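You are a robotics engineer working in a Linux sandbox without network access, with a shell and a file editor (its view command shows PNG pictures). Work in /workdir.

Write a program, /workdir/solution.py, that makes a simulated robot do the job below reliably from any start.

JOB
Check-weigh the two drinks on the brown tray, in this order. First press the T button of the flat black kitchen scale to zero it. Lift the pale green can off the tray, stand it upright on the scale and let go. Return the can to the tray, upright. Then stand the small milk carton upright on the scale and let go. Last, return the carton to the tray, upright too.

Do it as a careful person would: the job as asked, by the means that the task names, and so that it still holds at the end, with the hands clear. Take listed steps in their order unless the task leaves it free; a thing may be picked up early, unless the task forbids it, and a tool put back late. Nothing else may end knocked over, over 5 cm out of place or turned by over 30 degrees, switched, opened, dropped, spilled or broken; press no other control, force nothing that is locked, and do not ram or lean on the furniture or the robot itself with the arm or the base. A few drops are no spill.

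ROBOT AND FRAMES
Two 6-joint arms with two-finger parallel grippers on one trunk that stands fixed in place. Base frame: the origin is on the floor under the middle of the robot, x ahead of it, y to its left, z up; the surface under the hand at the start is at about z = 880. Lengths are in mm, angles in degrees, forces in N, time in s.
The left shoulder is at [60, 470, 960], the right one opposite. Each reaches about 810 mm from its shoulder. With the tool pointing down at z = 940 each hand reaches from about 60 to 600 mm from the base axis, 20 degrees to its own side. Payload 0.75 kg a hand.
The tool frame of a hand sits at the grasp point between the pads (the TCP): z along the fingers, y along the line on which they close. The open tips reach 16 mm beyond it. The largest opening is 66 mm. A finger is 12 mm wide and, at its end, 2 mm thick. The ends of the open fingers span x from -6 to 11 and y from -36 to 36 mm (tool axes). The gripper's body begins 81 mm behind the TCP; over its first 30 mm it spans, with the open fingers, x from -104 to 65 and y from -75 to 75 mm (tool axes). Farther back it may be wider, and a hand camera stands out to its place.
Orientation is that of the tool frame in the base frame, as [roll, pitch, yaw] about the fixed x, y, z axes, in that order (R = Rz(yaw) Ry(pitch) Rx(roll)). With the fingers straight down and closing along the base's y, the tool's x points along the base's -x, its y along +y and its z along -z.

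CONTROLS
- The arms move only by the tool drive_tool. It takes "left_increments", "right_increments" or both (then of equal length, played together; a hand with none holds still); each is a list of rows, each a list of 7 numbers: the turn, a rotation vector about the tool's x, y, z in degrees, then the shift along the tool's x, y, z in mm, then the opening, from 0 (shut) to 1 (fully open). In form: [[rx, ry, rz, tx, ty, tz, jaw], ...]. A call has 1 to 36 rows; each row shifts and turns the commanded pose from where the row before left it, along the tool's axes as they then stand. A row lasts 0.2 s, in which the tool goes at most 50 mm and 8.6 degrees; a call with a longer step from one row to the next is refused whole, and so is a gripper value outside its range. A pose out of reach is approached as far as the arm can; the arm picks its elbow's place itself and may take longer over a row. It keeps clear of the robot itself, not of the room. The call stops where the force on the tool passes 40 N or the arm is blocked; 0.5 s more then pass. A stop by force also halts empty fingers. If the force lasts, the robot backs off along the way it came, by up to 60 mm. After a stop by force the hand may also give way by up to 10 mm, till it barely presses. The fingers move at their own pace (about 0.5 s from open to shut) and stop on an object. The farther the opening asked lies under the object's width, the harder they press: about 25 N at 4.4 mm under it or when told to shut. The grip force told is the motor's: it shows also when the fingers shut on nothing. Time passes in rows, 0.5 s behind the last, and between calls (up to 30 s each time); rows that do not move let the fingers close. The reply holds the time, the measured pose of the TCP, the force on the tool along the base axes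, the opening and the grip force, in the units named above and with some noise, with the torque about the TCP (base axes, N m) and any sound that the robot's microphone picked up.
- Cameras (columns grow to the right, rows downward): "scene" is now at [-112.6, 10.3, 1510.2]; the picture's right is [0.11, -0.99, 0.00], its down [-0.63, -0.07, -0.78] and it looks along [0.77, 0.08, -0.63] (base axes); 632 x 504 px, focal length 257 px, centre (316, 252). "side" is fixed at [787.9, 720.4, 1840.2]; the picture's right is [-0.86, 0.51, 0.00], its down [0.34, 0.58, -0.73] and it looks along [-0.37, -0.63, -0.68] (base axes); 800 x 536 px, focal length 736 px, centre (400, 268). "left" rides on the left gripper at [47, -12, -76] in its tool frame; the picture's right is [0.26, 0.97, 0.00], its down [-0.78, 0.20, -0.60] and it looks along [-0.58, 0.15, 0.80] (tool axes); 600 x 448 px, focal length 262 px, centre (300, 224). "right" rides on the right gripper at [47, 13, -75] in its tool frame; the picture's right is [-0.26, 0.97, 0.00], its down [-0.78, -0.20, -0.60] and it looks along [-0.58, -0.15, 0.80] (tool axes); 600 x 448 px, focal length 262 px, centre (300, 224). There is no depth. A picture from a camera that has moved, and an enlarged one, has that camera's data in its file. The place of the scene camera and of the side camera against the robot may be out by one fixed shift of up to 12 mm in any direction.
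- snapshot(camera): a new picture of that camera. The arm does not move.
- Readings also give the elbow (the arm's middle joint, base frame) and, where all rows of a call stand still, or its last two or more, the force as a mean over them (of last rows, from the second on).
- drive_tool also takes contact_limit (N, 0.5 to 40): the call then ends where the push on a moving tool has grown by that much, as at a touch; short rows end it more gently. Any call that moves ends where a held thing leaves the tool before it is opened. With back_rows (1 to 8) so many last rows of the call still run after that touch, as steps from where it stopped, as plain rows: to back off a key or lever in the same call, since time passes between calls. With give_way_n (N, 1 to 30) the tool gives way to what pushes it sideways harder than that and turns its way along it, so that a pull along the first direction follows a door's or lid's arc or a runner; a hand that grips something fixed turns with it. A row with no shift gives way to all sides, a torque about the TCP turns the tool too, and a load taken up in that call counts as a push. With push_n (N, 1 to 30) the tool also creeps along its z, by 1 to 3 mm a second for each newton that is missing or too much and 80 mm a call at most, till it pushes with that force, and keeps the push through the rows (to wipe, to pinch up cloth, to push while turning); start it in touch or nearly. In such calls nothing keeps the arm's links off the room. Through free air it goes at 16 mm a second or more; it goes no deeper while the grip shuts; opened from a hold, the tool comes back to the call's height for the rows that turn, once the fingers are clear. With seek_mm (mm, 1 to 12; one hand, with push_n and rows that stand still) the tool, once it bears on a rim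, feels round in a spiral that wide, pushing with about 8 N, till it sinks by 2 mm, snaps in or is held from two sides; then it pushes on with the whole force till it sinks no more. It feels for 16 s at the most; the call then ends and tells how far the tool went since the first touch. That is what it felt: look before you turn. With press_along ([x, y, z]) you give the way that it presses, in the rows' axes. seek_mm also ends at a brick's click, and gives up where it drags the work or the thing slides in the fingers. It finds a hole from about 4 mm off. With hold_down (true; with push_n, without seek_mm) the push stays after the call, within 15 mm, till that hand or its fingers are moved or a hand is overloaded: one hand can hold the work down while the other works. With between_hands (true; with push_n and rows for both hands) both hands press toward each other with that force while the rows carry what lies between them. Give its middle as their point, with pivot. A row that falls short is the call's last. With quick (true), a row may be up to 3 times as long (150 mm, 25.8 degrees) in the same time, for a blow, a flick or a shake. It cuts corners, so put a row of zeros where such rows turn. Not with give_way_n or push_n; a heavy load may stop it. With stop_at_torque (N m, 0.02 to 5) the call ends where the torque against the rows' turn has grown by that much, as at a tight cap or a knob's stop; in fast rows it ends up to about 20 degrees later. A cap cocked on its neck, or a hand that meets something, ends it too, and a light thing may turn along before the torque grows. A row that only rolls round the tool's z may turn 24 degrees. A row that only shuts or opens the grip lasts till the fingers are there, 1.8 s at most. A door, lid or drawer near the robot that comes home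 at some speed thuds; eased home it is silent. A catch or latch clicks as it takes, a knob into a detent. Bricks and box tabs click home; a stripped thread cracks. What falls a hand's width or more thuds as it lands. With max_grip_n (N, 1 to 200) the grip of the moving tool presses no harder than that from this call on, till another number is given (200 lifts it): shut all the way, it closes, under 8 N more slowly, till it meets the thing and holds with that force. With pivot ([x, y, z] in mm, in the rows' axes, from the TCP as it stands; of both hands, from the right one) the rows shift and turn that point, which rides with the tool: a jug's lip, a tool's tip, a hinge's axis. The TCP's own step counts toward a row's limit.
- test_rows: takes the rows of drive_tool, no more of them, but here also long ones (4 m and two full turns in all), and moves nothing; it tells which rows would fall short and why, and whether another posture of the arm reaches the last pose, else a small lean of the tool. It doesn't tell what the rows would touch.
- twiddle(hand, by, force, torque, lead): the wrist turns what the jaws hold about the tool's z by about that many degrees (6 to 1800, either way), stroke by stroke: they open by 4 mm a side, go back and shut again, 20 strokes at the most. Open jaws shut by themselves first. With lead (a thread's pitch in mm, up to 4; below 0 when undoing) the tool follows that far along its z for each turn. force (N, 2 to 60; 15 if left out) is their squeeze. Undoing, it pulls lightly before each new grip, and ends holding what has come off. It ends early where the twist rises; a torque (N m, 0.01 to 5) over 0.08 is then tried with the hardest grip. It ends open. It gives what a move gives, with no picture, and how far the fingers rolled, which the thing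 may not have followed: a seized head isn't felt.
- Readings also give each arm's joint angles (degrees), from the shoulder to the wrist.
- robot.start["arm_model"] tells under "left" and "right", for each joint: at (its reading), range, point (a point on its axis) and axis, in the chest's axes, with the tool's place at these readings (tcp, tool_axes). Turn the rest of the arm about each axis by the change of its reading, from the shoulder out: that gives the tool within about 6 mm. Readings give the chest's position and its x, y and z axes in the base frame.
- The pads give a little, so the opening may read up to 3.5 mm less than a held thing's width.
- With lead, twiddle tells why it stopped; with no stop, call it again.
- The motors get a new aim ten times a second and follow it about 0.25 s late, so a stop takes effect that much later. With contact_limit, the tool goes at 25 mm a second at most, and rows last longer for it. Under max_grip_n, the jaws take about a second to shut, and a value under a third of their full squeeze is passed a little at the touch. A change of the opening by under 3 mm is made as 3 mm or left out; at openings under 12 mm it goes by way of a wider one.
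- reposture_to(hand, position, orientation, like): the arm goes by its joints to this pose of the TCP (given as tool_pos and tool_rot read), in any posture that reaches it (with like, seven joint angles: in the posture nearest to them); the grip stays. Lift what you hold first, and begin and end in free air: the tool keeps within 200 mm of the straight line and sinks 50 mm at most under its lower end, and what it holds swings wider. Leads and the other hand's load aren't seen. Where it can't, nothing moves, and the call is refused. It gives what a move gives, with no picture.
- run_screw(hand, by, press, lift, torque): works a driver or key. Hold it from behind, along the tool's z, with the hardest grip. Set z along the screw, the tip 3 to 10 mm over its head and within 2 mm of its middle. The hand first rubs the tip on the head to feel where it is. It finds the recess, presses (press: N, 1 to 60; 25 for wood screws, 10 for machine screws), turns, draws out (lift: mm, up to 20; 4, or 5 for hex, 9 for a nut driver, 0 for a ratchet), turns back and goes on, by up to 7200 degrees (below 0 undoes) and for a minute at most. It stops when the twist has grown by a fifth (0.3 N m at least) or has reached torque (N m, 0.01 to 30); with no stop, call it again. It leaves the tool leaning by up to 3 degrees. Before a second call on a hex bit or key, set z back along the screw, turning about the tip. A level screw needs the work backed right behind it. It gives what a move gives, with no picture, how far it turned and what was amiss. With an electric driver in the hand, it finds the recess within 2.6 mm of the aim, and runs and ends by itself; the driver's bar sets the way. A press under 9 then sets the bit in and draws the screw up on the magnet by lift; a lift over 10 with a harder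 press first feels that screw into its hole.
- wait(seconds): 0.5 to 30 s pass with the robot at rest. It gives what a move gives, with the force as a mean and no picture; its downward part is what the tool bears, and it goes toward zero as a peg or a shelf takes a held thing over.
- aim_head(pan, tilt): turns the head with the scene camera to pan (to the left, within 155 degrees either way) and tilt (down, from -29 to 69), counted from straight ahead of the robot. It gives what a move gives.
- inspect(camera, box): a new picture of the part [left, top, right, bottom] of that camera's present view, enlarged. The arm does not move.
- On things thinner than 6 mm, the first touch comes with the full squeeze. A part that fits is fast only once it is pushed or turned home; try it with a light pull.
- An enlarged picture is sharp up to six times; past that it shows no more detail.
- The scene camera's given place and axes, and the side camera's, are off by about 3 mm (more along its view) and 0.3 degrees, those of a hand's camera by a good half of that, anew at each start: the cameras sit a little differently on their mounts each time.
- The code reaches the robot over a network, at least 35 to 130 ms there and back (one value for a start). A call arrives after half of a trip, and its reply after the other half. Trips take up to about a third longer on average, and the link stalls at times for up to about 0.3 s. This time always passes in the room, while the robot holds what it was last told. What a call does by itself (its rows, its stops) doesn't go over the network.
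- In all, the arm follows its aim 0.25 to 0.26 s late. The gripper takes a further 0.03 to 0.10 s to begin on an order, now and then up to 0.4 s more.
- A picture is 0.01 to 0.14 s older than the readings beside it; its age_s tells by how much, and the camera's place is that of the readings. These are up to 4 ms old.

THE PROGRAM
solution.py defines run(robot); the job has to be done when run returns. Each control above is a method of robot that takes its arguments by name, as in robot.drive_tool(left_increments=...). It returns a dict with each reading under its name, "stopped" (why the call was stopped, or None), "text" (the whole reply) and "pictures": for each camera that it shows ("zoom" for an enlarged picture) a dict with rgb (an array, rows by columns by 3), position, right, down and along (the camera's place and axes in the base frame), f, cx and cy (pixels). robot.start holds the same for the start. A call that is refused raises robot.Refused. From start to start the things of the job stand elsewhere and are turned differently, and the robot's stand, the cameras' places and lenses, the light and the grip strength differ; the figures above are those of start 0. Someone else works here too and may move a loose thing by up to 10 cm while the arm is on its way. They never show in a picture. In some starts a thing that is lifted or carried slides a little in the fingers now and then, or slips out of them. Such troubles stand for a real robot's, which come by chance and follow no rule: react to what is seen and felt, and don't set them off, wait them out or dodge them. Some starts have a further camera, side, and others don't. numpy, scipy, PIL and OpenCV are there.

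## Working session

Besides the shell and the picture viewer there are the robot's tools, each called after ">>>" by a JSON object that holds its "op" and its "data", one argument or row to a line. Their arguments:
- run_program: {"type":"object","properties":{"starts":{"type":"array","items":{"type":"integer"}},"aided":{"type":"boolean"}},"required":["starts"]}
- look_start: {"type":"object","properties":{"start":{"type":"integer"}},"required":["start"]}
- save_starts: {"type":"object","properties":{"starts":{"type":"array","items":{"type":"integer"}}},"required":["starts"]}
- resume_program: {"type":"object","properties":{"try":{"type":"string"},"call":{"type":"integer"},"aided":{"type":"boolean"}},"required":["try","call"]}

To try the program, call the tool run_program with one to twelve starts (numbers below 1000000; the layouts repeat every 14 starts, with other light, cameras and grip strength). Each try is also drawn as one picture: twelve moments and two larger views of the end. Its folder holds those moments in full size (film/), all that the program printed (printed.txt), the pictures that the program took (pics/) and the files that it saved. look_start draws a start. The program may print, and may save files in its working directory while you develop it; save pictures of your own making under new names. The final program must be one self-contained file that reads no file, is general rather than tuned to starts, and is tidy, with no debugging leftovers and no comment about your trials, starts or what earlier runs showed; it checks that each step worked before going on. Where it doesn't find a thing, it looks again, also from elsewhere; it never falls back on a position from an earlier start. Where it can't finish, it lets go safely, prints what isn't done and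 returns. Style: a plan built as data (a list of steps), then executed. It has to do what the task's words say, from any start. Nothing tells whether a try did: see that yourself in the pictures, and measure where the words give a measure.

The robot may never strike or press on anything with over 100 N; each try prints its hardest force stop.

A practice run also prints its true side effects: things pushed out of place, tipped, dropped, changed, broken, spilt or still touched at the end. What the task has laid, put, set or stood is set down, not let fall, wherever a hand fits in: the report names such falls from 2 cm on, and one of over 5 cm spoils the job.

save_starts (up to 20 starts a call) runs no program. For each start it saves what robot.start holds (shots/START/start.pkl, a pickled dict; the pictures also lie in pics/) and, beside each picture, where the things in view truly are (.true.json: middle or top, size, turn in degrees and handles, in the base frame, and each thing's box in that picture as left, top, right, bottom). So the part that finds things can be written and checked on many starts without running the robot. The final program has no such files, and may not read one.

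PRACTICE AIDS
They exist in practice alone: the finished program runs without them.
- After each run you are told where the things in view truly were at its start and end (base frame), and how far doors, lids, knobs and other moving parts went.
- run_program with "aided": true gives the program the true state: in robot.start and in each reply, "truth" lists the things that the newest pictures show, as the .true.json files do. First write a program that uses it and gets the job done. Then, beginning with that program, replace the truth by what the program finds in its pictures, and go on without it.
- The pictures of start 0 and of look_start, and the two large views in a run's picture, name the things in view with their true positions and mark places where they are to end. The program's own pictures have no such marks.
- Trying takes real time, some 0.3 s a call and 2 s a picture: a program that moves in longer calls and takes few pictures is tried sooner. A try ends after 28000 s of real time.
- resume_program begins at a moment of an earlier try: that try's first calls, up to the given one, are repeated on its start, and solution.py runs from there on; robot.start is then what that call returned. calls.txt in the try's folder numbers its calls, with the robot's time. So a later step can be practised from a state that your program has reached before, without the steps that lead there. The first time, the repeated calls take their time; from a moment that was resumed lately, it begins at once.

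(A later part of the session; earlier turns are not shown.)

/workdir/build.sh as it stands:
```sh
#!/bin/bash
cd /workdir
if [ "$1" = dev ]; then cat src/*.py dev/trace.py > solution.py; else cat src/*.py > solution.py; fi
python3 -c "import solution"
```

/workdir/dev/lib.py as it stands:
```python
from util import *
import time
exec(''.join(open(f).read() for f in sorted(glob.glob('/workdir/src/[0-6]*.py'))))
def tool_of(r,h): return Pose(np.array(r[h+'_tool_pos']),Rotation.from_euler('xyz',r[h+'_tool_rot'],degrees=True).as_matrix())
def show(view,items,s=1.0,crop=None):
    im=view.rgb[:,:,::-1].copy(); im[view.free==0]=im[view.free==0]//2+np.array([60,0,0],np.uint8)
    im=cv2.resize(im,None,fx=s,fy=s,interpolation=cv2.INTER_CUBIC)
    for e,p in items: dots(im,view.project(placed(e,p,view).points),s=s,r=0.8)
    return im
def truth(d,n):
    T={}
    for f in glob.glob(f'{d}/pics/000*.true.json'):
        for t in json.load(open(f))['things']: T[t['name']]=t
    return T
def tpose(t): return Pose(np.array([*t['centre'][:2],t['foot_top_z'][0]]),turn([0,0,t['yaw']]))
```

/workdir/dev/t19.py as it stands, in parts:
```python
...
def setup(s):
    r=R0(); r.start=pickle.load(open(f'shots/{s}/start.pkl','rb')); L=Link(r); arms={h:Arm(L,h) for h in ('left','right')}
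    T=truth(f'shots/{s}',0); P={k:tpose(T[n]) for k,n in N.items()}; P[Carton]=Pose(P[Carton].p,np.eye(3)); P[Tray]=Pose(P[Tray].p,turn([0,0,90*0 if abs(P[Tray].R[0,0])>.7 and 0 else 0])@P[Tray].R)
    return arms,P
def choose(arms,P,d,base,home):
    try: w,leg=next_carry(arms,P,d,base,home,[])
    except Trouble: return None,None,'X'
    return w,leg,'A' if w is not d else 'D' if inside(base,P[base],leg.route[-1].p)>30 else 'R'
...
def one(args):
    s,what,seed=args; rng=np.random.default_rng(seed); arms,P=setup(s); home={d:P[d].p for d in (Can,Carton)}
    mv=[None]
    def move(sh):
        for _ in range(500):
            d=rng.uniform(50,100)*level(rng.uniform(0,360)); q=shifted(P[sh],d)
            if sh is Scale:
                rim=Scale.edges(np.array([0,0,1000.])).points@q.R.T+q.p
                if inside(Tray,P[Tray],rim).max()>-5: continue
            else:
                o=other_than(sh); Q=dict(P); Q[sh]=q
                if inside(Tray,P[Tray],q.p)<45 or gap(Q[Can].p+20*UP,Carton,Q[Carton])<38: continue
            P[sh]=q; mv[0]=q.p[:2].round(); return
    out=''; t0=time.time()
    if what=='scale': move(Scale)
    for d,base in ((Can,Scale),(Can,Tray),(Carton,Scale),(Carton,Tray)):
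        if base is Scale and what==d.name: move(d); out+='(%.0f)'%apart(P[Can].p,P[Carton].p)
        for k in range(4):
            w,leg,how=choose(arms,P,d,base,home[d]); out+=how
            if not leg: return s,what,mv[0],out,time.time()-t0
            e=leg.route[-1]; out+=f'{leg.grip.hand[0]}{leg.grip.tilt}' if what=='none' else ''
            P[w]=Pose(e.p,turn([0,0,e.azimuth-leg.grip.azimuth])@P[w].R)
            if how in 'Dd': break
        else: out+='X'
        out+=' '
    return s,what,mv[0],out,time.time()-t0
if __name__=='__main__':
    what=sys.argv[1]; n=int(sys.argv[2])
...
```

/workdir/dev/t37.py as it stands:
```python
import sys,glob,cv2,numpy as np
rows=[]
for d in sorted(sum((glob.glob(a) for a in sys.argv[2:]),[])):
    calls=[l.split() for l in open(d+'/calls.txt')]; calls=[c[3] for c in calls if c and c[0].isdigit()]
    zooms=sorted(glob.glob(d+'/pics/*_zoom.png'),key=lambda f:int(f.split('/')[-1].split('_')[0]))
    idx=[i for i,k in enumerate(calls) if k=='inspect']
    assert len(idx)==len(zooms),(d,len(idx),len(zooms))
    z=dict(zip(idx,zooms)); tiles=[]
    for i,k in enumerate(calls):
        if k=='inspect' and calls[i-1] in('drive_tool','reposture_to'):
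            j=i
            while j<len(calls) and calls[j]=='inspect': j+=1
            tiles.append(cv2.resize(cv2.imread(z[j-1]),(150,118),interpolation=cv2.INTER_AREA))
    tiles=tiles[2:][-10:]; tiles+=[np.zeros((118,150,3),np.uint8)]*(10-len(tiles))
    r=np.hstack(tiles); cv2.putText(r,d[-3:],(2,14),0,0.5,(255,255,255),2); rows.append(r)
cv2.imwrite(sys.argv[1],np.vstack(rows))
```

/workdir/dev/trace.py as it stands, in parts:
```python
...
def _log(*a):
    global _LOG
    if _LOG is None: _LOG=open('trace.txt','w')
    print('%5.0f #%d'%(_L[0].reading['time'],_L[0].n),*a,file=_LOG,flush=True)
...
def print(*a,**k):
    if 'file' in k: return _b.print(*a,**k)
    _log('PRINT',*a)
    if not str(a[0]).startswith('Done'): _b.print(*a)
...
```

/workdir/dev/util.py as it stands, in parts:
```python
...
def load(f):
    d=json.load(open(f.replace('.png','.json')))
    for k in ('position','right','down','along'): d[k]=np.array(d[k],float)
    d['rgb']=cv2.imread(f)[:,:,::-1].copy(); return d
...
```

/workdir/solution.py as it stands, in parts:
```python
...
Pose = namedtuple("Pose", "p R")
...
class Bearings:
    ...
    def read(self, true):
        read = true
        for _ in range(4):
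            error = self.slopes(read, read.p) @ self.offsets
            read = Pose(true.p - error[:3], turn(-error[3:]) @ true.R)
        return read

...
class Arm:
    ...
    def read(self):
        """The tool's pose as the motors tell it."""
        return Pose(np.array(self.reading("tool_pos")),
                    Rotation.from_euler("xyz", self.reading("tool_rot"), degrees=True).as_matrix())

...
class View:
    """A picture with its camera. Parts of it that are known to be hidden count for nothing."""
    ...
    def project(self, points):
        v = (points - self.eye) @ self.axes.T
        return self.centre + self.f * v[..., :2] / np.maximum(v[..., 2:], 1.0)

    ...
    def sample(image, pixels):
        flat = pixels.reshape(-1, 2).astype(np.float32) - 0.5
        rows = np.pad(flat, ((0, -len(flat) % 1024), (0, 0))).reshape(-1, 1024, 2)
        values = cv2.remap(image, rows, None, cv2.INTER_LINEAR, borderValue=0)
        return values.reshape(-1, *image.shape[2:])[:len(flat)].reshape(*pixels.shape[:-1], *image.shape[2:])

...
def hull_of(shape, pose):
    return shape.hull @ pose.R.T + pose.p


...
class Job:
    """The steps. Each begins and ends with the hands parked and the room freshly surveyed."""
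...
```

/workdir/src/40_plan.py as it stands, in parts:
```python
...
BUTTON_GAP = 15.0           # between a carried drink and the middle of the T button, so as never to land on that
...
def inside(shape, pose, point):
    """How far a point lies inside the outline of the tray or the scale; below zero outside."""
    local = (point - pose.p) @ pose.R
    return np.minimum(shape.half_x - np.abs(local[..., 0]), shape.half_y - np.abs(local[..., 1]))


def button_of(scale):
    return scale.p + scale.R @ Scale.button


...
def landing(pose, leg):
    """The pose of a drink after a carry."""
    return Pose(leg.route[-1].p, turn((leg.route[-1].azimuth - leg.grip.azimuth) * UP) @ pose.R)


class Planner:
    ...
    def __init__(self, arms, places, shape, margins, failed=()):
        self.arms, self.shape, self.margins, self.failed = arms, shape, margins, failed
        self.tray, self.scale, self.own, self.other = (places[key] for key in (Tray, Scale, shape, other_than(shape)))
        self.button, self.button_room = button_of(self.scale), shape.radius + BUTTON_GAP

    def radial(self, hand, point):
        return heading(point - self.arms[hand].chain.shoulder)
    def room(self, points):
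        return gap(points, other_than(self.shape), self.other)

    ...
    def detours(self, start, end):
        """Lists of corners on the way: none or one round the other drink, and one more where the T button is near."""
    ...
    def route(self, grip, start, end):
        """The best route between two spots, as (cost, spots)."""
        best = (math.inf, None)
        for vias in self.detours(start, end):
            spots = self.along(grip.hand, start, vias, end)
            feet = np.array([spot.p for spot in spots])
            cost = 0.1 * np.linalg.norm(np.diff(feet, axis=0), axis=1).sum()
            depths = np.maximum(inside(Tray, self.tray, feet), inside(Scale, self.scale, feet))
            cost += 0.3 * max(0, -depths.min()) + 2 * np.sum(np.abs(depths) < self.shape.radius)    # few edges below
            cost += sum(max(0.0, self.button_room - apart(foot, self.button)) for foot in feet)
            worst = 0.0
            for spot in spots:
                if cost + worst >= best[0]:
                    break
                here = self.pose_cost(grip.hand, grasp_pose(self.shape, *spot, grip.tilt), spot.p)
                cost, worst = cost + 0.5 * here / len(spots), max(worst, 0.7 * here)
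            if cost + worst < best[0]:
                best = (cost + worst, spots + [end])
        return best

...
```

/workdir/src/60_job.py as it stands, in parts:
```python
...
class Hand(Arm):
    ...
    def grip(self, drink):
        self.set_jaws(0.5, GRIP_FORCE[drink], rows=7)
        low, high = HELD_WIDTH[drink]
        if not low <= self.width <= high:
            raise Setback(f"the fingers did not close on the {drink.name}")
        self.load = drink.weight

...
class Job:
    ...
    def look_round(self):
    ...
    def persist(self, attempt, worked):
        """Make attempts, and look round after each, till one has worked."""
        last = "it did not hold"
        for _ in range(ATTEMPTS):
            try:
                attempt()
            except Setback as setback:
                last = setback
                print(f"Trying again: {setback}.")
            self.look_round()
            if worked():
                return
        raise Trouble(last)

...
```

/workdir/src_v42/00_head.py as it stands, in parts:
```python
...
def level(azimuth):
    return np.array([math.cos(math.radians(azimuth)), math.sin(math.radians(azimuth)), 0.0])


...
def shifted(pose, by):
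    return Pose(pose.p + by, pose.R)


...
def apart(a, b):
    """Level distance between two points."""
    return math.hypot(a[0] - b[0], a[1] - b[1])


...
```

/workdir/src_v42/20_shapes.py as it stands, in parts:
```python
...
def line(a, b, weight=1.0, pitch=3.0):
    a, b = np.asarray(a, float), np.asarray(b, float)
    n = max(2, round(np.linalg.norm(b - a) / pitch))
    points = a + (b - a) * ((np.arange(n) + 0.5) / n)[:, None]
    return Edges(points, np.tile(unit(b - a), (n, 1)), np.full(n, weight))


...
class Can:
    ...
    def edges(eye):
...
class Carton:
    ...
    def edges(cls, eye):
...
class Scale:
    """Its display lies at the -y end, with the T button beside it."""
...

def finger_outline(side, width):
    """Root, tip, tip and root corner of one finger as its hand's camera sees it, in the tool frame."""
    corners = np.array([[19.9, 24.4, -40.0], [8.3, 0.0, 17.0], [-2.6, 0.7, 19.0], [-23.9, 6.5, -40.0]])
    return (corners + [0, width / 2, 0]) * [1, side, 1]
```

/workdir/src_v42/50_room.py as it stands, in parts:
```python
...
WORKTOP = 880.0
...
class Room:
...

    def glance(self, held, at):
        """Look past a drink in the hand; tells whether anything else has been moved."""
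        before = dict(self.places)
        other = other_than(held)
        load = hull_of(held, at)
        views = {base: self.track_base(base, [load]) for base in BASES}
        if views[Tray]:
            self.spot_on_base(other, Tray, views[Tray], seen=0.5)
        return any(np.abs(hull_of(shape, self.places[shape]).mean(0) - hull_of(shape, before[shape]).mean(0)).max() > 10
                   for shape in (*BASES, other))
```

View /workdir/v/a.png

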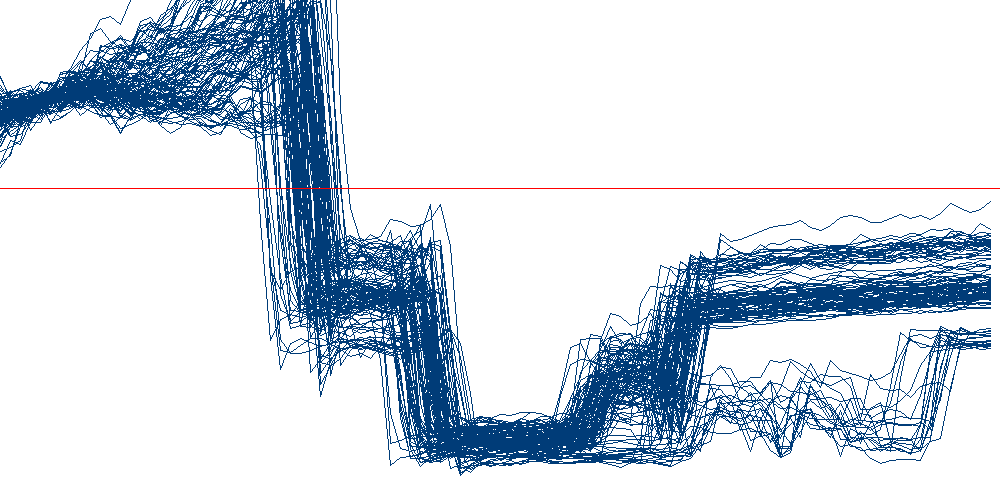

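```bash
cd /workdir && python3 - <<'EOF'
def rep(f,a,b):
    s=open(f).read(); assert s.count(a)==1,(f,a,s.count(a)); open(f,'w').write(s.replace(a,b))
P='src/40_plan.py'; J='src/60_job.py'; S='src/20_shapes.py'; R='src/50_room.py'
rep(S,'''def finger_outline(''','''class Worktop:
    """Its origin lies on its front edge, which runs along y."""
    name = "worktop"


def finger_outline(''')
rep(P,'''        self.button, self.button_room = button_of(self.scale), shape.radius + BUTTON_GAP
''','''        self.button, self.button_room = button_of(self.scale), shape.radius + BUTTON_GAP
        self.brink = places[Worktop].p[0] + shape.radius        # a drink that slips must land on the worktop
''')
rep(P,'''        for vias in self.detours(start, end):
''','''        for vias in self.detours(start, end):
            if any(via[0] < self.brink for via in vias):
                continue
''')
rep(R,'''    def glance(self''','''    def find_front_edge(self):
        """The worktop ends where the picture turns dark, on the way from the tray toward the robot."""
        xs = hull_of(Tray, self.places[Tray])[:, 0].min() - np.arange(28, 230, 2)
        points = np.array([[[x, y, WORKTOP] for y in range(-300, 301, 20)] for x in xs])
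        shades = np.median(View.sample(self.whole.rgb.mean(2, dtype=np.float32), self.whole.project(points)), axis=1)
        edge = xs[np.argmax(shades < 0.78 * np.median(shades[:10]))]
        self.places[Worktop] = Pose(np.array([edge, 0.0, WORKTOP]), np.eye(3))

    def glance(self''')
rep(J,'''        self.look_round()
        places = self.room.places
        self.homes''','''        self.look_round()
        self.room.find_front_edge()
        places = self.room.places
        self.homes''')
rep('dev/t19.py',"    return arms,P\n","    P[Worktop]=Pose(np.array([P[Tray].p[0]-175-83,0,880.]),np.eye(3))\n    return arms,P\n")
EOF
./build.sh; awk 'length>120' solution.py
cat > dev/t42.py <<'EOF'
from t19 import *
def draw(s):
    im=np.full((520,520,3),255,np.uint8); px=lambda p:(int(260-p[1]*0.65),int(520-p[0]*0.65))
    arms,P=setup(s); home={d:P[d].p for d in (Can,Carton)}; out=''; t0=time.time()
    cv2.line(im,px([P[Worktop].p[0],400]),px([P[Worktop].p[0],-400]),(0,0,0),2)
    for sh in(Tray,Scale):
        for p in sh.edges(np.array([0,0,1000.])).points@P[sh].R.T+P[sh].p: cv2.circle(im,px(p),1,(0,0,0),-1)
    for d,base in ((Can,Scale),(Can,Tray),(Carton,Scale),(Carton,Tray)):
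        for k in range(5):
            w,leg,how=choose(arms,P,d,base,home[d]); out+=how
            if not leg: break
            out+=f'{leg.grip.hand[0]}{leg.grip.tilt}'
            col={(Can,Scale):(0,200,0),(Can,Tray):(200,200,0),(Carton,Scale):(0,0,255),(Carton,Tray):(255,0,255)}[w,base]
            if w is Carton: cv2.circle(im,px(P[Can].p),21,(0,120,0),1)
            for sp in leg.route: cv2.circle(im,px(sp.p),2,col,-1)
            cv2.polylines(im,[np.array([px(sp.p) for sp in leg.route])],False,col,1)
            P[w]=landing(P[w],leg)
            if how=='D': break
        out+=' '
    cv2.putText(im,f'{s} {out} {time.time()-t0:.0f}s',(5,55),0,0.55,(0,0,0),1); return im[35:400]
if __name__=='__main__':
    with Pool(os.cpu_count()) as p: ims=p.map(draw,range(14),1)
    ims+=[ims[0]*0+255]*2
    cv2.imwrite('v/a.png',np.vstack([np.hstack(ims[i:i+4]) for i in range(0,16,4)]))
EOF
python3 dev/t42.py
```

```text
(no output)
```

View /workdir/v/a.png

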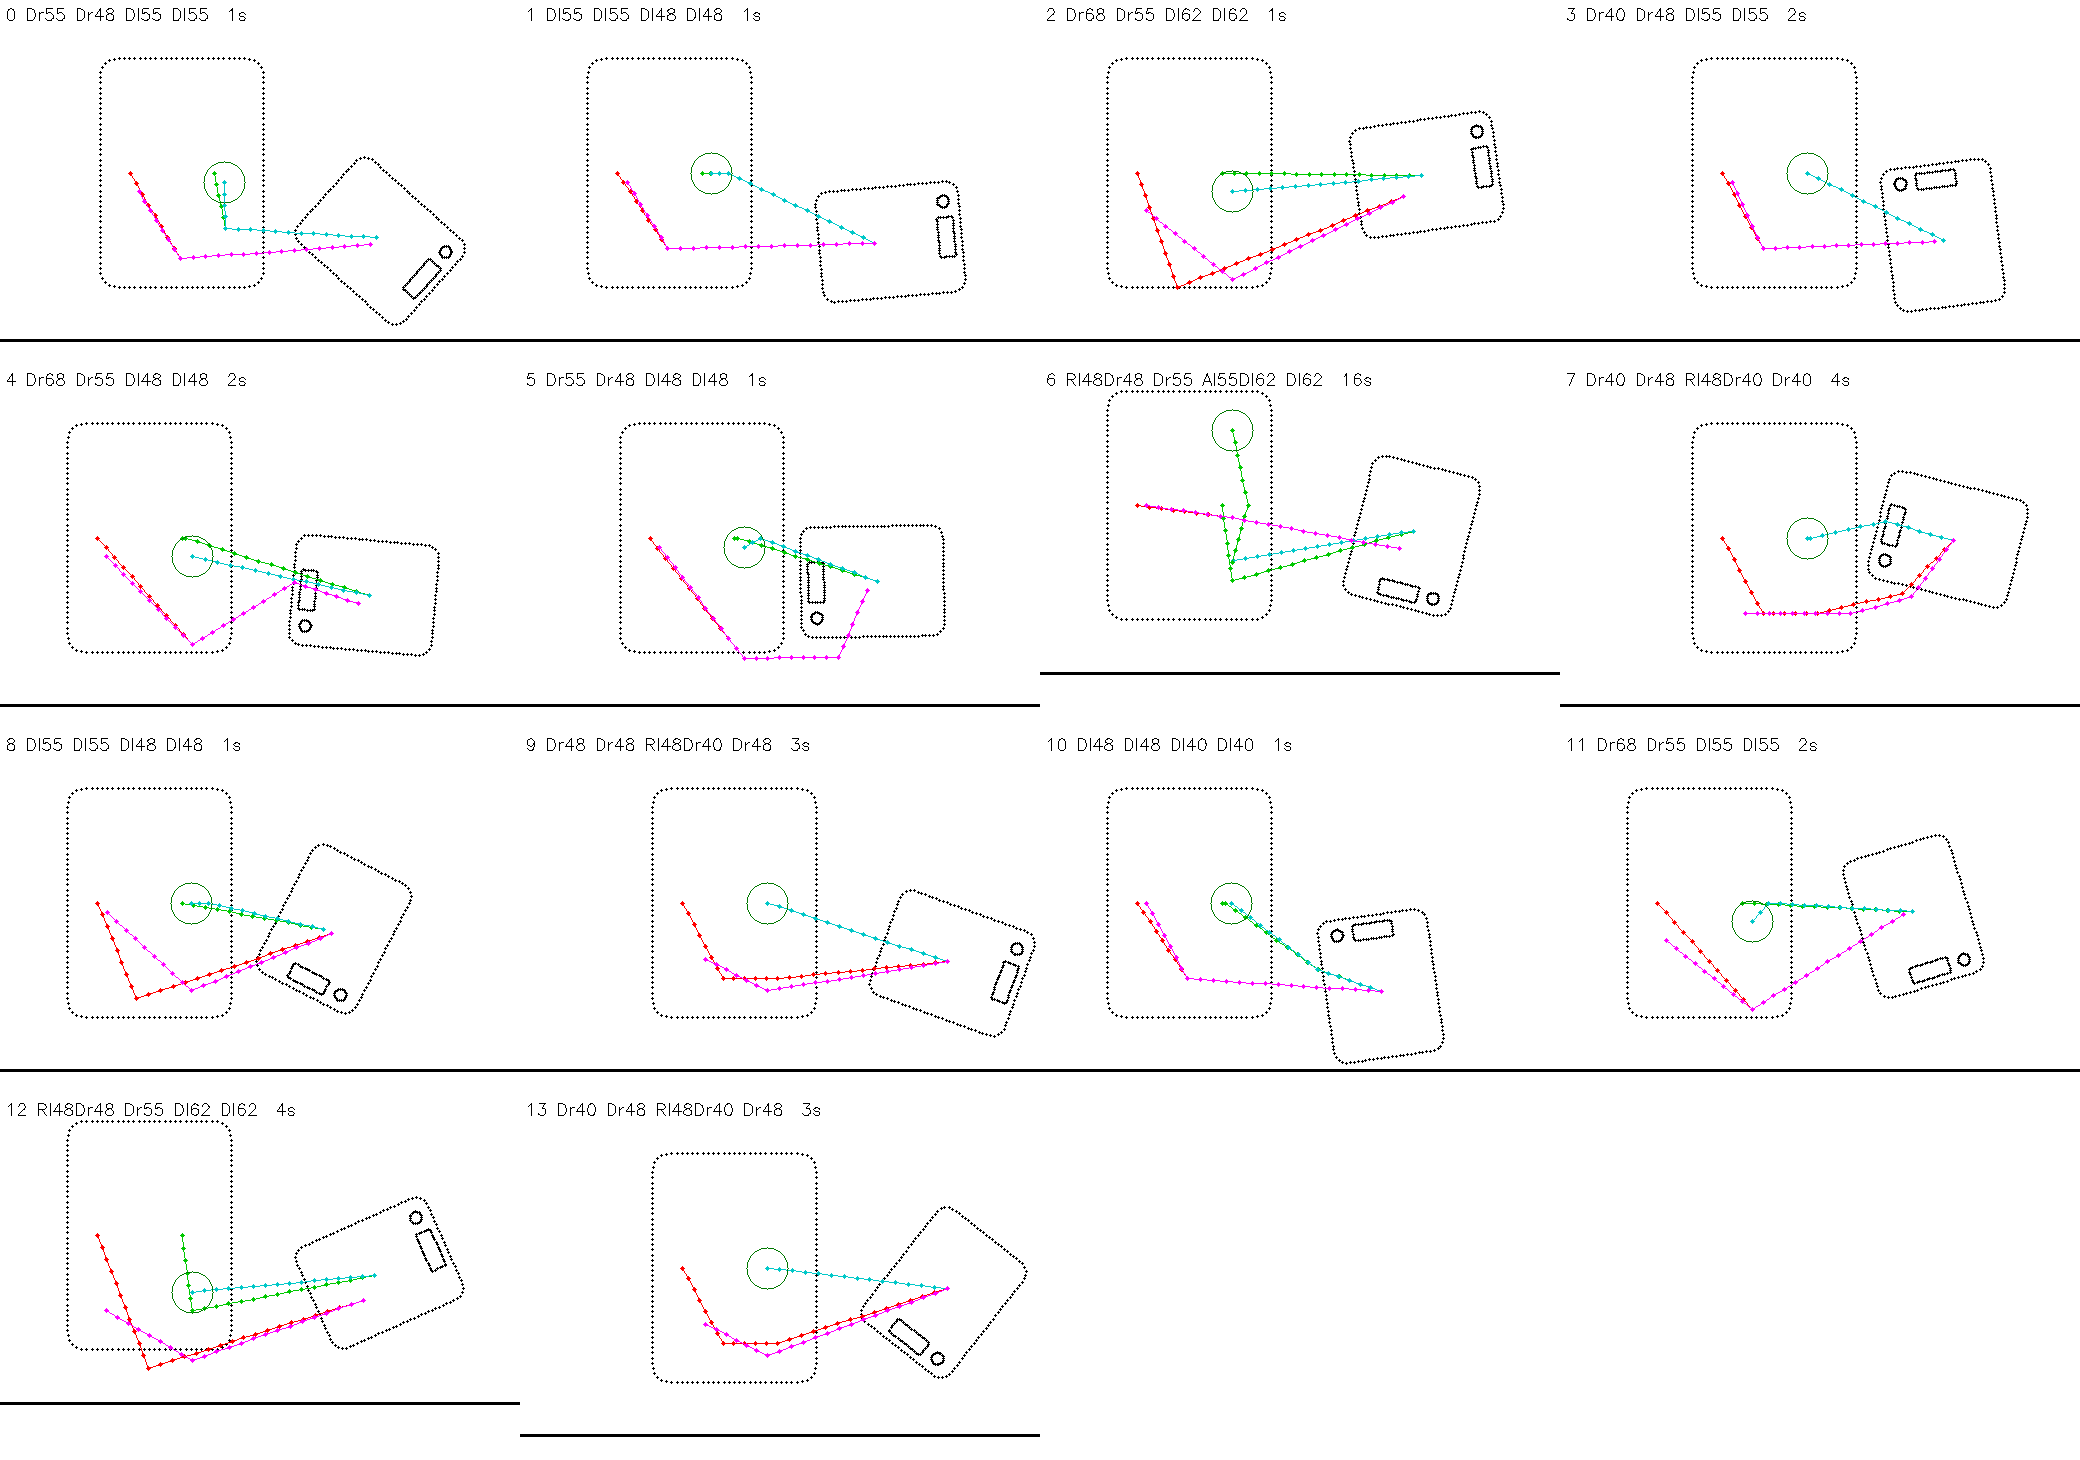

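```bash
cd /workdir && nproc && cat > dev/t43.py <<'EOF'
from t19 import *
import collections
def run1(args):
    s,seed,free=args; rng=np.random.default_rng(seed); arms,P=setup(s); home={d:P[d].p for d in (Can,Carton)}
    if free: P[Worktop]=shifted(P[Worktop],[-500,0,0])
    if seed%2:
        for _ in range(500):
            q=shifted(P[Scale],rng.uniform(50,100)*level(rng.uniform(0,360)))
            rim=Scale.edges(np.array([0,0,1000.])).points@q.R.T+q.p
            if inside(Tray,P[Tray],rim).max()<=-5 and rim[:,0].min()>P[Tray].p[0]-258: P[Scale]=q; break
    while True:
        p=P[Tray].p+[rng.uniform(-125,20),rng.uniform(-75,0),4]
        if apart(p,P[Carton].p)>104: break
    P[Can]=Pose(p,np.eye(3)); out=''; t0=time.time(); b=button_of(P[Scale]); g=999
    for d,base in ((Carton,Scale),(Carton,Tray)):
        for k in range(5):
            w,leg,how=choose(arms,P,d,base,home[d]); out+=how
            if not leg: return s,seed,(p-P[Tray].p)[:2].round(),P[Scale].p[:2].round(),out,time.time()-t0,g
            if w is Carton: g=min(g,min(apart(sp.p,b) for sp in leg.route)-40)
            P[w]=landing(P[w],leg)
            if how=='D': break
        else: out+='X'
        out+=' '
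    return s,seed,(p-P[Tray].p)[:2].round(),P[Scale].p[:2].round(),out,time.time()-t0,g
if __name__=='__main__':
    n=int(sys.argv[1])
    with Pool(os.cpu_count()) as p: res=p.map(run1,[(s,1000*s+k,0) for s in range(14) for k in range(n)],1)
    for r in res:
        if 'X' in r[4] or r[5]>30 or r[6]<5 or len(r[4])>6: print(*r[:5],'%.0fs button %.0f'%r[5:])
    print(collections.Counter(r[4] for r in res))
EOF
timeout 570 python3 dev/t43.py 6
```

```text
2
2 2001 [-62. -50.] [ 497. -127.] D D  40s button 104
5 5000 [-117.  -48.] [ 413. -142.] RD D  36s button 48
5 5004 [-113.  -39.] [ 413. -142.] RD D  32s button 50
5 5005 [-88. -32.] [ 353. -154.] D D  6s button -24
Counter({'D D ': 45, 'RD D ': 31, 'ARD D ': 4, 'D RD ': 2, 'AD D ': 1, 'RRD D ': 1})
```

```bash
cd /workdir && (for w in scale can carton; do echo == $w; python3 dev/t19.py $w 4; done) 2>&1
```

```text
== scale
6 scale [ 563. -181.] RD D ARD D  9s
6 scale [ 495. -263.] RD D ARD D  9s
12 scale [ 491. -263.] RD D ARD D  9s
56 Counter({'D': 224, 'R': 28, 'A': 3}) max t 9.234530448913574
== can
6 can [610. 111.] (160)RD D AD D  16s
6 can [492. 184.] (76)ARD D ARD D  33s
6 can [460. 164.] (111)RD D AD D  17s
6 can [595. 190.] (89)RD D AD D  19s
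7 can [522.  83.] (79)AD D D D  3s
56 Counter({'D': 224, 'R': 30, 'A': 6}) max t 32.94876432418823
== carton
6 carton [610. 241.] RD D (216)ARD D  19s
6 carton [542. 159.] RD D (114)AD D  13s
6 carton [476. 213.] RD D (114)AD D  14s
6 carton [479. 218.] RD D (120)AD D  14s
12 carton [549. 171.] RD D (125)AD D  28s
12 carton [550. 170.] RD D (126)AD D  28s
56 Counter({'D': 224, 'R': 27, 'A': 6}) max t 28.36046838760376
```

```bash
cd /workdir && cat > dev/inject3.py <<'EOF'

_st3={'n':0}; _carry3=Job.carry
def _c3(self,load,route):
    _st3['n']+=1
    which={0:1,1:2,2:3,3:4}[int(abs(self.link.robot.start['left_tool_pos'][0]*10))%4]
    if _st3['n']==which: self.link.clicks+=1; _log('   INJECT click in carry',which); _b.print('fake click in carry',which,load.drink.name)
    return _carry3(self,load,route)
Job.carry=_c3
EOF
cat src/*.py dev/trace.py dev/inject3.py > solution.py && python3 -c "import solution" && python3 - <<'EOF'
import pickle
for s in range(14): print(s,int(abs(pickle.load(open(f'/workdir/shots/{s}/start.pkl','rb'))['left_tool_pos'][0]*10))%4+1,end='; ')
EOF
```

```text
0 4; 1 4; 2 2; 3 2; 4 1; 5 4; 6 4; 7 3; 8 3; 9 4; 10 4; 11 1; 12 3; 13 1; 
```

>>> {"op": "run_program", "data": {
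  "starts": [312,5,7,6,4,3,12,2],
  "aided": true
}}

```text
start 312: the program ran to its end; ended at 714 s after 542 calls; force stops 0; side effects: none; picture: runs/047_start312/film.png
truly, at the start (base frame, mm): kitchen scale tare button middle [345.0, -69.0, 899.0], slid to -0.0 (shut 0.0, open 2.0); empty soda can middle [480.0, 120.0, 945.0], turned -90.0 degrees; kitchen scale middle [392.0, -160.0, 889.0], turned 175.0 degrees; mess tray middle [480.0, 170.0, 890.0], turned 0.0 degrees; chocolate milk carton middle [480.0, 250.0, 933.0], turned -90.0 degrees
truly, at the end (base frame, mm): kitchen scale tare button middle [345.0, -69.0, 899.0], slid to -0.0 (shut 0.0, open 2.0); empty soda can middle [448.0, 108.0, 945.0], turned -166.0 degrees; kitchen scale middle [392.0, -160.0, 889.0], turned 175.0 degrees; mess tray middle [480.0, 170.0, 890.0], turned 0.0 degrees; chocolate milk carton middle [421.0, 232.0, 933.0], turned 5.0 degrees; orange middle [366.0, -609.0, 921.0], turned -101.0 degrees; orange middle [440.0, -628.0, 919.0], turned -52.0 degrees; orange middle [354.0, -685.0, 918.0], turned -39.0 degrees
truly, parts that move: kitchen scale tare button slides from 0 (shut) to 2 (open) mm: -0 at the start, -0 to 2 on the way, -0 at the end; third island back left drawer slides from 0 (shut) to 260 (open) mm: 0 at the start, 0 to 0 on the way, 0 at the end
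fake click in carry 3 carton
Zeroing again: the T button has been knocked.

start 5: the program ran to its end; ended at 458 s after 337 calls; force stops 0; side effects: none; picture: runs/047_start5/film.png
truly, at the start (base frame, mm): kitchen scale tare button middle [357.0, -57.0, 899.0], slid to -0.0 (shut 0.0, open 2.0); empty soda can middle [480.0, 70.0, 945.0], turned -90.0 degrees; kitchen scale middle [413.0, -142.0, 889.0], turned -179.0 degrees; mess tray middle [480.0, 120.0, 890.0], turned 0.0 degrees; chocolate milk carton middle [480.0, 200.0, 933.0], turned -90.0 degrees
truly, at the end (base frame, mm): kitchen scale tare button middle [357.0, -57.0, 899.0], slid to -0.0 (shut 0.0, open 2.0); empty soda can middle [466.0, 55.0, 945.0], turned -76.0 degrees; kitchen scale middle [413.0, -142.0, 889.0], turned -179.0 degrees; mess tray middle [480.0, 120.0, 890.0], turned 0.0 degrees; chocolate milk carton middle [451.0, 185.0, 933.0], turned -88.0 degrees; orange middle [366.0, -660.0, 921.0], turned -101.0 degrees; salad spinner crank middle [284.0, 750.0, 947.0], turned to 0.0 degrees (shut 0.0, open 360.0); orange middle [440.0, -678.0, 919.0], turned -52.0 degrees; orange middle [354.0, -735.0, 918.0], turned -39.0 degrees
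truly, parts that move: kitchen scale tare button slides from 0 (shut) to 2 (open) mm: -0 at the start, -0 to 2 on the way, -0 at the end; salad spinner crank turns from 0 (shut) to 360 (open) degrees: 0 at the start, 0 to 0 on the way, 0 at the end
fake click in carry 4 carton
Zeroing again: the T button has been knocked.

start 7: the program ran to its end; ended at 754 s after 536 calls; force stops 0; side effects: none; picture: runs/047_start7/film.png
truly, at the start (base frame, mm): kitchen scale tare button middle [445.0, -100.0, 899.0], slid to -0.0 (shut 0.0, open 2.0); empty soda can middle [480.0, 20.0, 945.0], turned -90.0 degrees; kitchen scale middle [478.0, -197.0, 889.0], turned 166.0 degrees; mess tray middle [480.0, 70.0, 890.0], turned 0.0 degrees; chocolate milk carton middle [480.0, 150.0, 933.0], turned -90.0 degrees
truly, at the end (base frame, mm): kitchen scale tare button middle [445.0, -100.0, 899.0], slid to -0.0 (shut 0.0, open 2.0); empty soda can middle [480.0, 22.0, 945.0], turned -90.0 degrees; kitchen scale middle [478.0, -197.0, 889.0], turned 166.0 degrees; mess tray middle [480.0, 70.0, 890.0], turned 0.0 degrees; chocolate milk carton middle [360.0, 113.0, 933.0], turned -118.0 degrees; salad spinner crank middle [284.0, 700.0, 947.0], turned to 0.0 degrees (shut 0.0, open 360.0); orange middle [366.0, -709.0, 921.0], turned -101.0 degrees
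truly, parts that move: kitchen scale tare button slides from 0 (shut) to 2 (open) mm: -0 at the start, -0 to 2 on the way, -0 at the end; salad spinner crank turns from 0 (shut) to 360 (open) degrees: 0 at the start, 0 to 0 on the way, 0 at the end; bread bin lid turns from 0 (shut) to 78 (open) degrees: -0 at the start, -0 to -0 on the way, -0 at the end
fake click in carry 3 carton
Zeroing again: the T button has been knocked.

start 6: the program ran to its end; ended at 890 s after 646 calls; force stops 0; side effects: none; picture: runs/047_start6/film.png
truly, at the start (base frame, mm): kitchen scale tare button middle [386.0, -205.0, 899.0], slid to -0.0 (shut 0.0, open 2.0); empty soda can middle [530.0, 120.0, 945.0], turned -90.0 degrees; kitchen scale middle [483.0, -172.0, 889.0], turned -104.0 degrees; mess tray middle [530.0, 170.0, 890.0], turned 0.0 degrees; chocolate milk carton middle [530.0, 250.0, 933.0], turned -90.0 degrees
truly, at the end (base frame, mm): kitchen scale tare button middle [387.0, -205.0, 899.0], slid to -0.0 (shut 0.0, open 2.0); empty soda can middle [414.0, 213.0, 945.0], turned -108.0 degrees; kitchen scale middle [483.0, -172.0, 889.0], turned -104.0 degrees; mess tray middle [530.0, 170.0, 890.0], turned 0.0 degrees; chocolate milk carton middle [447.0, 102.0, 933.0], turned -35.0 degrees; orange middle [416.0, -610.0, 921.0], turned -101.0 degrees; orange middle [404.0, -685.0, 918.0], turned -39.0 degrees; orange middle [490.0, -628.0, 919.0], turned -52.0 degrees
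truly, parts that move: kitchen scale tare button slides from 0 (shut) to 2 (open) mm: -0 at the start, -0 to 2 on the way, -0 at the end; third island back left drawer slides from 0 (shut) to 260 (open) mm: 0 at the start, 0 to 0 on the way, 0 at the end; bread bin lid turns from 0 (shut) to 78 (open) degrees: -0 at the start, -0 to -0 on the way, -0 at the end; scale platter slides from -1 (shut) to 16 (open) mm: -0 at the start, -0 to -0 on the way, -0 at the end
fake click in carry 4 carton
Zeroing again: the T button has been knocked.

start 4: the program ran to its end; ended at 694 s after 507 calls; force stops 0; side effects: none; picture: runs/047_start4/film.png
truly, at the start (base frame, mm): kitchen scale tare button middle [345.0, -69.0, 899.0], slid to -0.0 (shut 0.0, open 2.0); empty soda can middle [480.0, 120.0, 945.0], turned -90.0 degrees; kitchen scale middle [392.0, -160.0, 889.0], turned 175.0 degrees; mess tray middle [480.0, 170.0, 890.0], turned 0.0 degrees; chocolate milk carton middle [480.0, 250.0, 933.0], turned -90.0 degrees
truly, at the end (base frame, mm): kitchen scale tare button middle [345.0, -69.0, 899.0], slid to -0.0 (shut 0.0, open 2.0); empty soda can middle [476.0, 106.0, 945.0], turned -22.0 degrees; kitchen scale middle [392.0, -160.0, 889.0], turned 175.0 degrees; mess tray middle [480.0, 170.0, 890.0], turned 0.0 degrees; chocolate milk carton middle [448.0, 239.0, 933.0], turned -81.0 degrees; orange middle [366.0, -609.0, 921.0], turned -101.0 degrees; orange middle [440.0, -628.0, 919.0], turned -52.0 degrees; orange middle [354.0, -685.0, 918.0], turned -39.0 degrees
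truly, parts that move: kitchen scale tare button slides from 0 (shut) to 2 (open) mm: -0 at the start, -0 to 2 on the way, -0 at the end; third island back left drawer slides from 0 (shut) to 260 (open) mm: 0 at the start, 0 to 0 on the way, 0 at the end; scale platter slides from -1 (shut) to 16 (open) mm: -0 at the start, -0 to -0 on the way, -0 at the end
Trying again: the left hand does not see the can where it was.
fake click in carry 1 can
Zeroing again: the T button has been knocked.

start 3: the program ran to its end; ended at 466 s after 343 calls; force stops 0; side effects: none; picture: runs/047_start3/film.png
truly, at the start (base frame, mm): kitchen scale tare button middle [463.0, -124.0, 899.0], slid to -0.0 (shut 0.0, open 2.0); empty soda can middle [480.0, 20.0, 945.0], turned -90.0 degrees; kitchen scale middle [384.0, -189.0, 889.0], turned 97.0 degrees; mess tray middle [480.0, 70.0, 890.0], turned 0.0 degrees; chocolate milk carton middle [480.0, 150.0, 933.0], turned -90.0 degrees
truly, at the end (base frame, mm): kitchen scale tare button middle [463.0, -124.0, 899.0], slid to -0.0 (shut 0.0, open 2.0); empty soda can middle [487.0, 22.0, 945.0], turned -103.0 degrees; kitchen scale middle [384.0, -189.0, 889.0], turned 97.0 degrees; mess tray middle [480.0, 70.0, 890.0], turned 0.0 degrees; chocolate milk carton middle [471.0, 136.0, 933.0], turned -89.0 degrees; salad spinner crank middle [284.0, 700.0, 947.0], turned to 0.0 degrees (shut 0.0, open 360.0); orange middle [366.0, -709.0, 921.0], turned -101.0 degrees
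truly, parts that move: kitchen scale tare button slides from 0 (shut) to 2 (open) mm: -0 at the start, -0 to 2 on the way, -0 at the end; salad spinner crank turns from 0 (shut) to 360 (open) degrees: 0 at the start, 0 to 0 on the way, 0 at the end
fake click in carry 2 can
Zeroing again: the T button has been knocked.

start 12: the program ran to its end; ended at 656 s after 439 calls; force stops 0; side effects: none; picture: runs/047_start12/film.png
truly, at the start (base frame, mm): kitchen scale tare button middle [557.0, -240.0, 899.0], slid to -0.0 (shut 0.0, open 2.0); empty soda can middle [530.0, 120.0, 945.0], turned -90.0 degrees; kitchen scale middle [472.0, -184.0, 889.0], turned 24.0 degrees; mess tray middle [530.0, 170.0, 890.0], turned 0.0 degrees; chocolate milk carton middle [530.0, 250.0, 933.0], turned -90.0 degrees; orange middle [404.0, -685.0, 918.0], turned -39.0 degrees; orange middle [406.0, -782.0, 920.0], turned -171.0 degrees; orange middle [416.0, -610.0, 921.0], turned -101.0 degrees; orange middle [385.0, -854.0, 919.0], turned 124.0 degrees; orange middle [501.0, -708.0, 919.0], turned 135.0 degrees; orange crate middle [490.0, -770.0, 935.0], turned -94.0 degrees; orange middle [490.0, -628.0, 919.0], turned -52.0 degrees; orange middle [503.0, -780.0, 920.0], turned 53.0 degrees; orange middle [490.0, -865.0, 920.0], turned -141.0 degrees; orange middle [390.0, -941.0, 921.0], turned -107.0 degrees; orange middle [592.0, -617.0, 921.0], turned 125.0 degrees
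truly, at the end (base frame, mm): kitchen scale tare button middle [557.0, -240.0, 899.0], slid to -0.0 (shut 0.0, open 2.0); empty soda can middle [412.0, 110.0, 945.0], turned -136.0 degrees; kitchen scale middle [472.0, -184.0, 889.0], turned 24.0 degrees; mess tray middle [530.0, 170.0, 890.0], turned 0.0 degrees; chocolate milk carton middle [645.0, 105.0, 933.0], turned -146.0 degrees; orange middle [416.0, -610.0, 921.0], turned -101.0 degrees; orange middle [404.0, -685.0, 918.0], turned -39.0 degrees; orange middle [490.0, -628.0, 919.0], turned -52.0 degrees
truly, parts that move: kitchen scale tare button slides from 0 (shut) to 2 (open) mm: -0 at the start, -0 to 2 on the way, -0 at the end; third island back left drawer slides from 0 (shut) to 260 (open) mm: 0 at the start, 0 to 0 on the way, 0 at the end; bread bin lid turns from 0 (shut) to 78 (open) degrees: -0 at the start, -0 to -0 on the way, -0 at the end; scale platter slides from -1 (shut) to 16 (open) mm: -0 at the start, -0 to -0 on the way, -0 at the end
fake click in carry 3 can
Zeroing again: the T button has been knocked.

start 2: the program ran to its end; ended at 806 s after 596 calls; force stops 0; side effects: none; picture: runs/047_start2/film.png
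truly, at the start (base frame, mm): kitchen scale tare button middle [543.0, -273.0, 899.0], slid to -0.0 (shut 0.0, open 2.0); empty soda can middle [480.0, 120.0, 945.0], turned -90.0 degrees; kitchen scale middle [477.0, -195.0, 889.0], turned 8.0 degrees; mess tray middle [480.0, 170.0, 890.0], turned 0.0 degrees; chocolate milk carton middle [480.0, 250.0, 933.0], turned -90.0 degrees; orange middle [354.0, -685.0, 918.0], turned -39.0 degrees; orange middle [356.0, -782.0, 920.0], turned -171.0 degrees; orange middle [366.0, -609.0, 921.0], turned -101.0 degrees; orange middle [451.0, -708.0, 919.0], turned 135.0 degrees; orange crate middle [440.0, -770.0, 935.0], turned -94.0 degrees; orange middle [336.0, -854.0, 919.0], turned 124.0 degrees; orange middle [453.0, -780.0, 920.0], turned 53.0 degrees; orange middle [440.0, -628.0, 919.0], turned -52.0 degrees; orange middle [440.0, -865.0, 920.0], turned -141.0 degrees; orange middle [340.0, -940.0, 921.0], turned -107.0 degrees; orange middle [543.0, -617.0, 921.0], turned 125.0 degrees
truly, at the end (base frame, mm): kitchen scale tare button middle [543.0, -273.0, 899.0], slid to -0.0 (shut 0.0, open 2.0); empty soda can middle [418.0, 106.0, 945.0], turned -159.0 degrees; kitchen scale middle [477.0, -195.0, 889.0], turned 8.0 degrees; mess tray middle [480.0, 170.0, 890.0], turned 0.0 degrees; chocolate milk carton middle [391.0, 232.0, 933.0], turned -88.0 degrees; orange middle [366.0, -609.0, 921.0], turned -101.0 degrees; orange middle [440.0, -628.0, 919.0], turned -52.0 degrees; orange middle [354.0, -685.0, 918.0], turned -39.0 degrees
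truly, parts that move: kitchen scale tare button slides from 0 (shut) to 2 (open) mm: -0 at the start, -0 to 2 on the way, -0 at the end; bread bin lid turns from 0 (shut) to 78 (open) degrees: -0 at the start, -0 to -0 on the way, -0 at the end; third island back left drawer slides from 0 (shut) to 260 (open) mm: 0 at the start, 0 to 0 on the way, 0 at the end
fake click in carry 2 can
Zeroing again: the T button has been knocked.
```

```bash
cd /workdir && ./build.sh && python3 dev/summ.py runs/047_* && grep -h -m1 -o 'worktop \[[^]]*\]' runs/047_*/trace.txt; python3 dev/t37.py v/a.png 'runs/047_*'
```

```text
047_start12   656 #439 {'carton': 0.56, 'scale': 0.73, 'can': 0.62, 'in': 0.52} clicks 2 
   can l2/48 w59.4 -> k9 touch -7/8
   can r46/55 w58.9 -> k17 touch -0/5
   can r59/55 w58.9 INJ -> k17 touch +3/1
      ***   340 #226 PRINT Zeroing again: the T button has been knocked.
   carton l1/48 w56.8 -> k12 touch -0/6
   carton l-44/55 w57.1 -> k19 touch -2/6
   carton l-57/55 w56.8 -> k20 touch +1/6
047_start2   806 #596 {'carton': 0.6, 'scale': 0.73, 'can': 0.57, 'in': 0.38} clicks 2 
   can l-1/48 w59.2 -> k6 touch -2/6
   can r58/55 w58.3 INJ -> k20 touch -0/6
   can r72/55 w58.0 [SHIFT k8 t19 low 911/912 lean 6/0 w58.0] [SHIFT k11 t28 low 898/908 lean -15/5 w58.0] [SHIFT k14 t39 low 913/918 lean 5/10 w58.0] -> k21 touch -8/8
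      ***   353 #247 PRINT Zeroing again: the T button has been knocked.
   can r59/48 w59.2 [SHIFT k7 t19 low 904/911 lean -5/1 w58.3] -> k19 touch -5/6
   can r57/55 w58.6 -> k20 touch -2/5
   carton l1/62 w56.7 [SHIFT k10 t24 low 904/903 lean 3/1 w56.7] -> k35 touch +1/8
   carton l-44/62 w56.7 [SHIFT k2 t6 low 904/904 lean 2/0 w56.7] -> k29 touch +3/3
047_start3   465 #343 {'carton': 0.56, 'scale': 0.71, 'can': 0.6, 'in': 0.54} clicks 2 
   can r49/48 w59.0 -> k14 touch -2/6
   can r17/48 w58.7 INJ -> k14 touch -0/9
      ***   250 #176 PRINT Zeroing again: the T button has been knocked.
   carton l0/55 w56.9 -> k23 touch -0/5
   carton l-51/55 w56.9 -> k22 touch +1/5
047_start312   714 #542 {'carton': 0.61, 'scale': 0.56, 'can': 0.63, 'in': 0.51} clicks 2 
   can l-2/62 w58.9 -> k18 touch +3/7
   can r82/55 w58.2 -> k17 touch +1/4
   carton l-89/55 w56.8 INJ -> k33 touch +1/5
   carton l-63/55 w56.8 -> k26 touch -1/5
      ***   470 #354 PRINT Zeroing again: the T button has been knocked.
   carton l4/55 w56.8 [SHIFT k2 t3 low 879/884 lean 4/0 w56.8 POOR] [REGRIP k3 t11 low 884/884 lean 0/0 w56.8] -> k30
   carton l-50/55 w56.8 -> k27 touch +1/4
047_start4   694 #507 {'carton': 0.58, 'scale': 0.55, 'can': 0.56, 'in': 0.46} clicks 2 
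   can l-1/62
      ***    85 #54   sight FAIL can 0.18 0.57 true [567. 100. 884.] yaw -86 tilt 0
      ***    85 #54 PRINT Trying again: the left hand does not see the can where it was.
   can l-60/55 w58.5 INJ -> k18 touch +1/4
   can l-63/55 w58.5 -> k18 touch +0/7
      ***   270 #189 PRINT Zeroing again: the T button has been knocked.
   can l-2/62 w58.5 -> k17 touch -1/6
   can l-51/62 w57.7 [SHIFT k11 t28 low 910/908 lean -7/5 w55.9] -> k18 touch +0/6
   carton l0/48 w56.7 [SHIFT k16 t36 low 903/906 lean 4/1 w56.7] -> k29 touch -0/6
   carton l-62/48 w56.7 -> k25 touch +1/4
047_start5   457 #337 {'carton': 0.62, 'scale': 0.65, 'can': 0.62, 'in': 0.54} clicks 2 
   can r40/55 w58.1 -> k15 touch +1/5
   can r17/48 w58.7 -> k14 touch -3/6
   carton l2/48 w56.8 -> k26 touch +2/5
   carton l-49/48 w56.8 INJ -> k24 touch -2/4
      ***   426 #320 PRINT Zeroing again: the T button has been knocked.
047_start6   890 #646 {'carton': 0.58, 'scale': 0.55, 'can': 0.58, 'in': 0.51} clicks 2 
   can l2/48 w59.0 -> k9 touch -1/6
   can r58/48 w59.0 [SHIFT k2 t6 low 884/882 lean -18/19 w57.6 POOR] -> k17 touch +0/6
   can r14/55 w58.7 -> k15 touch -5/7
   carton l-89/48 w56.9 INJ -> k12 touch -1/4
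   carton l-33/55 w56.9 [SHIFT k5 t9 low 901/899 lean -1/2 w56.9 POOR] -> k9 touch +2/6
   can l-69/48 w59.2 [SHIFT k8 t18 low 884/879 lean -23/24 w56.2 POOR] [SHIFT k9 t24 low 884/881 lean 9/9 w54.4 POOR] -> k11 touch -0/4
   carton l-59/62 w56.9 -> k17 touch -2/7
   carton r33/40 w56.9 -> k16 touch -2/5
      ***   698 #499 PRINT Zeroing again: the T button has been knocked.
   carton r58/48 w56.9 -> k17 touch +4/8
   carton r8/48 w56.9 [SHIFT k16 t33 low 907/908 lean -0/1 w56.9] -> k18 touch -1/6
047_start7   753 #536 {'carton': 0.57, 'scale': 0.62, 'can': 0.58, 'in': 0.54} clicks 2 
   can r48/48 w59.2 -> k15 touch -2/6
   can r7/48 w58.8 -> k15 touch -2/5
   carton l1/48 w57.0 INJ -> k14 touch -0/4
   carton r60/40 w57.0 -> k15 touch -2/4
   carton r57/48 w57.0 -> k23 touch +1/3
      ***   513 #360 PRINT Zeroing again: the T button has been knocked.
   carton r63/40 w57.0 -> k23 touch -1/5
   carton r20/40 w57.0 -> k22 touch +1/4
worktop [284.   0.]
worktop [228.   0.]
worktop [238.   0.]
worktop [226.   0.]
worktop [231.   0.]
worktop [230.   0.]
worktop [283.   0.]
worktop [240.   0.]
```

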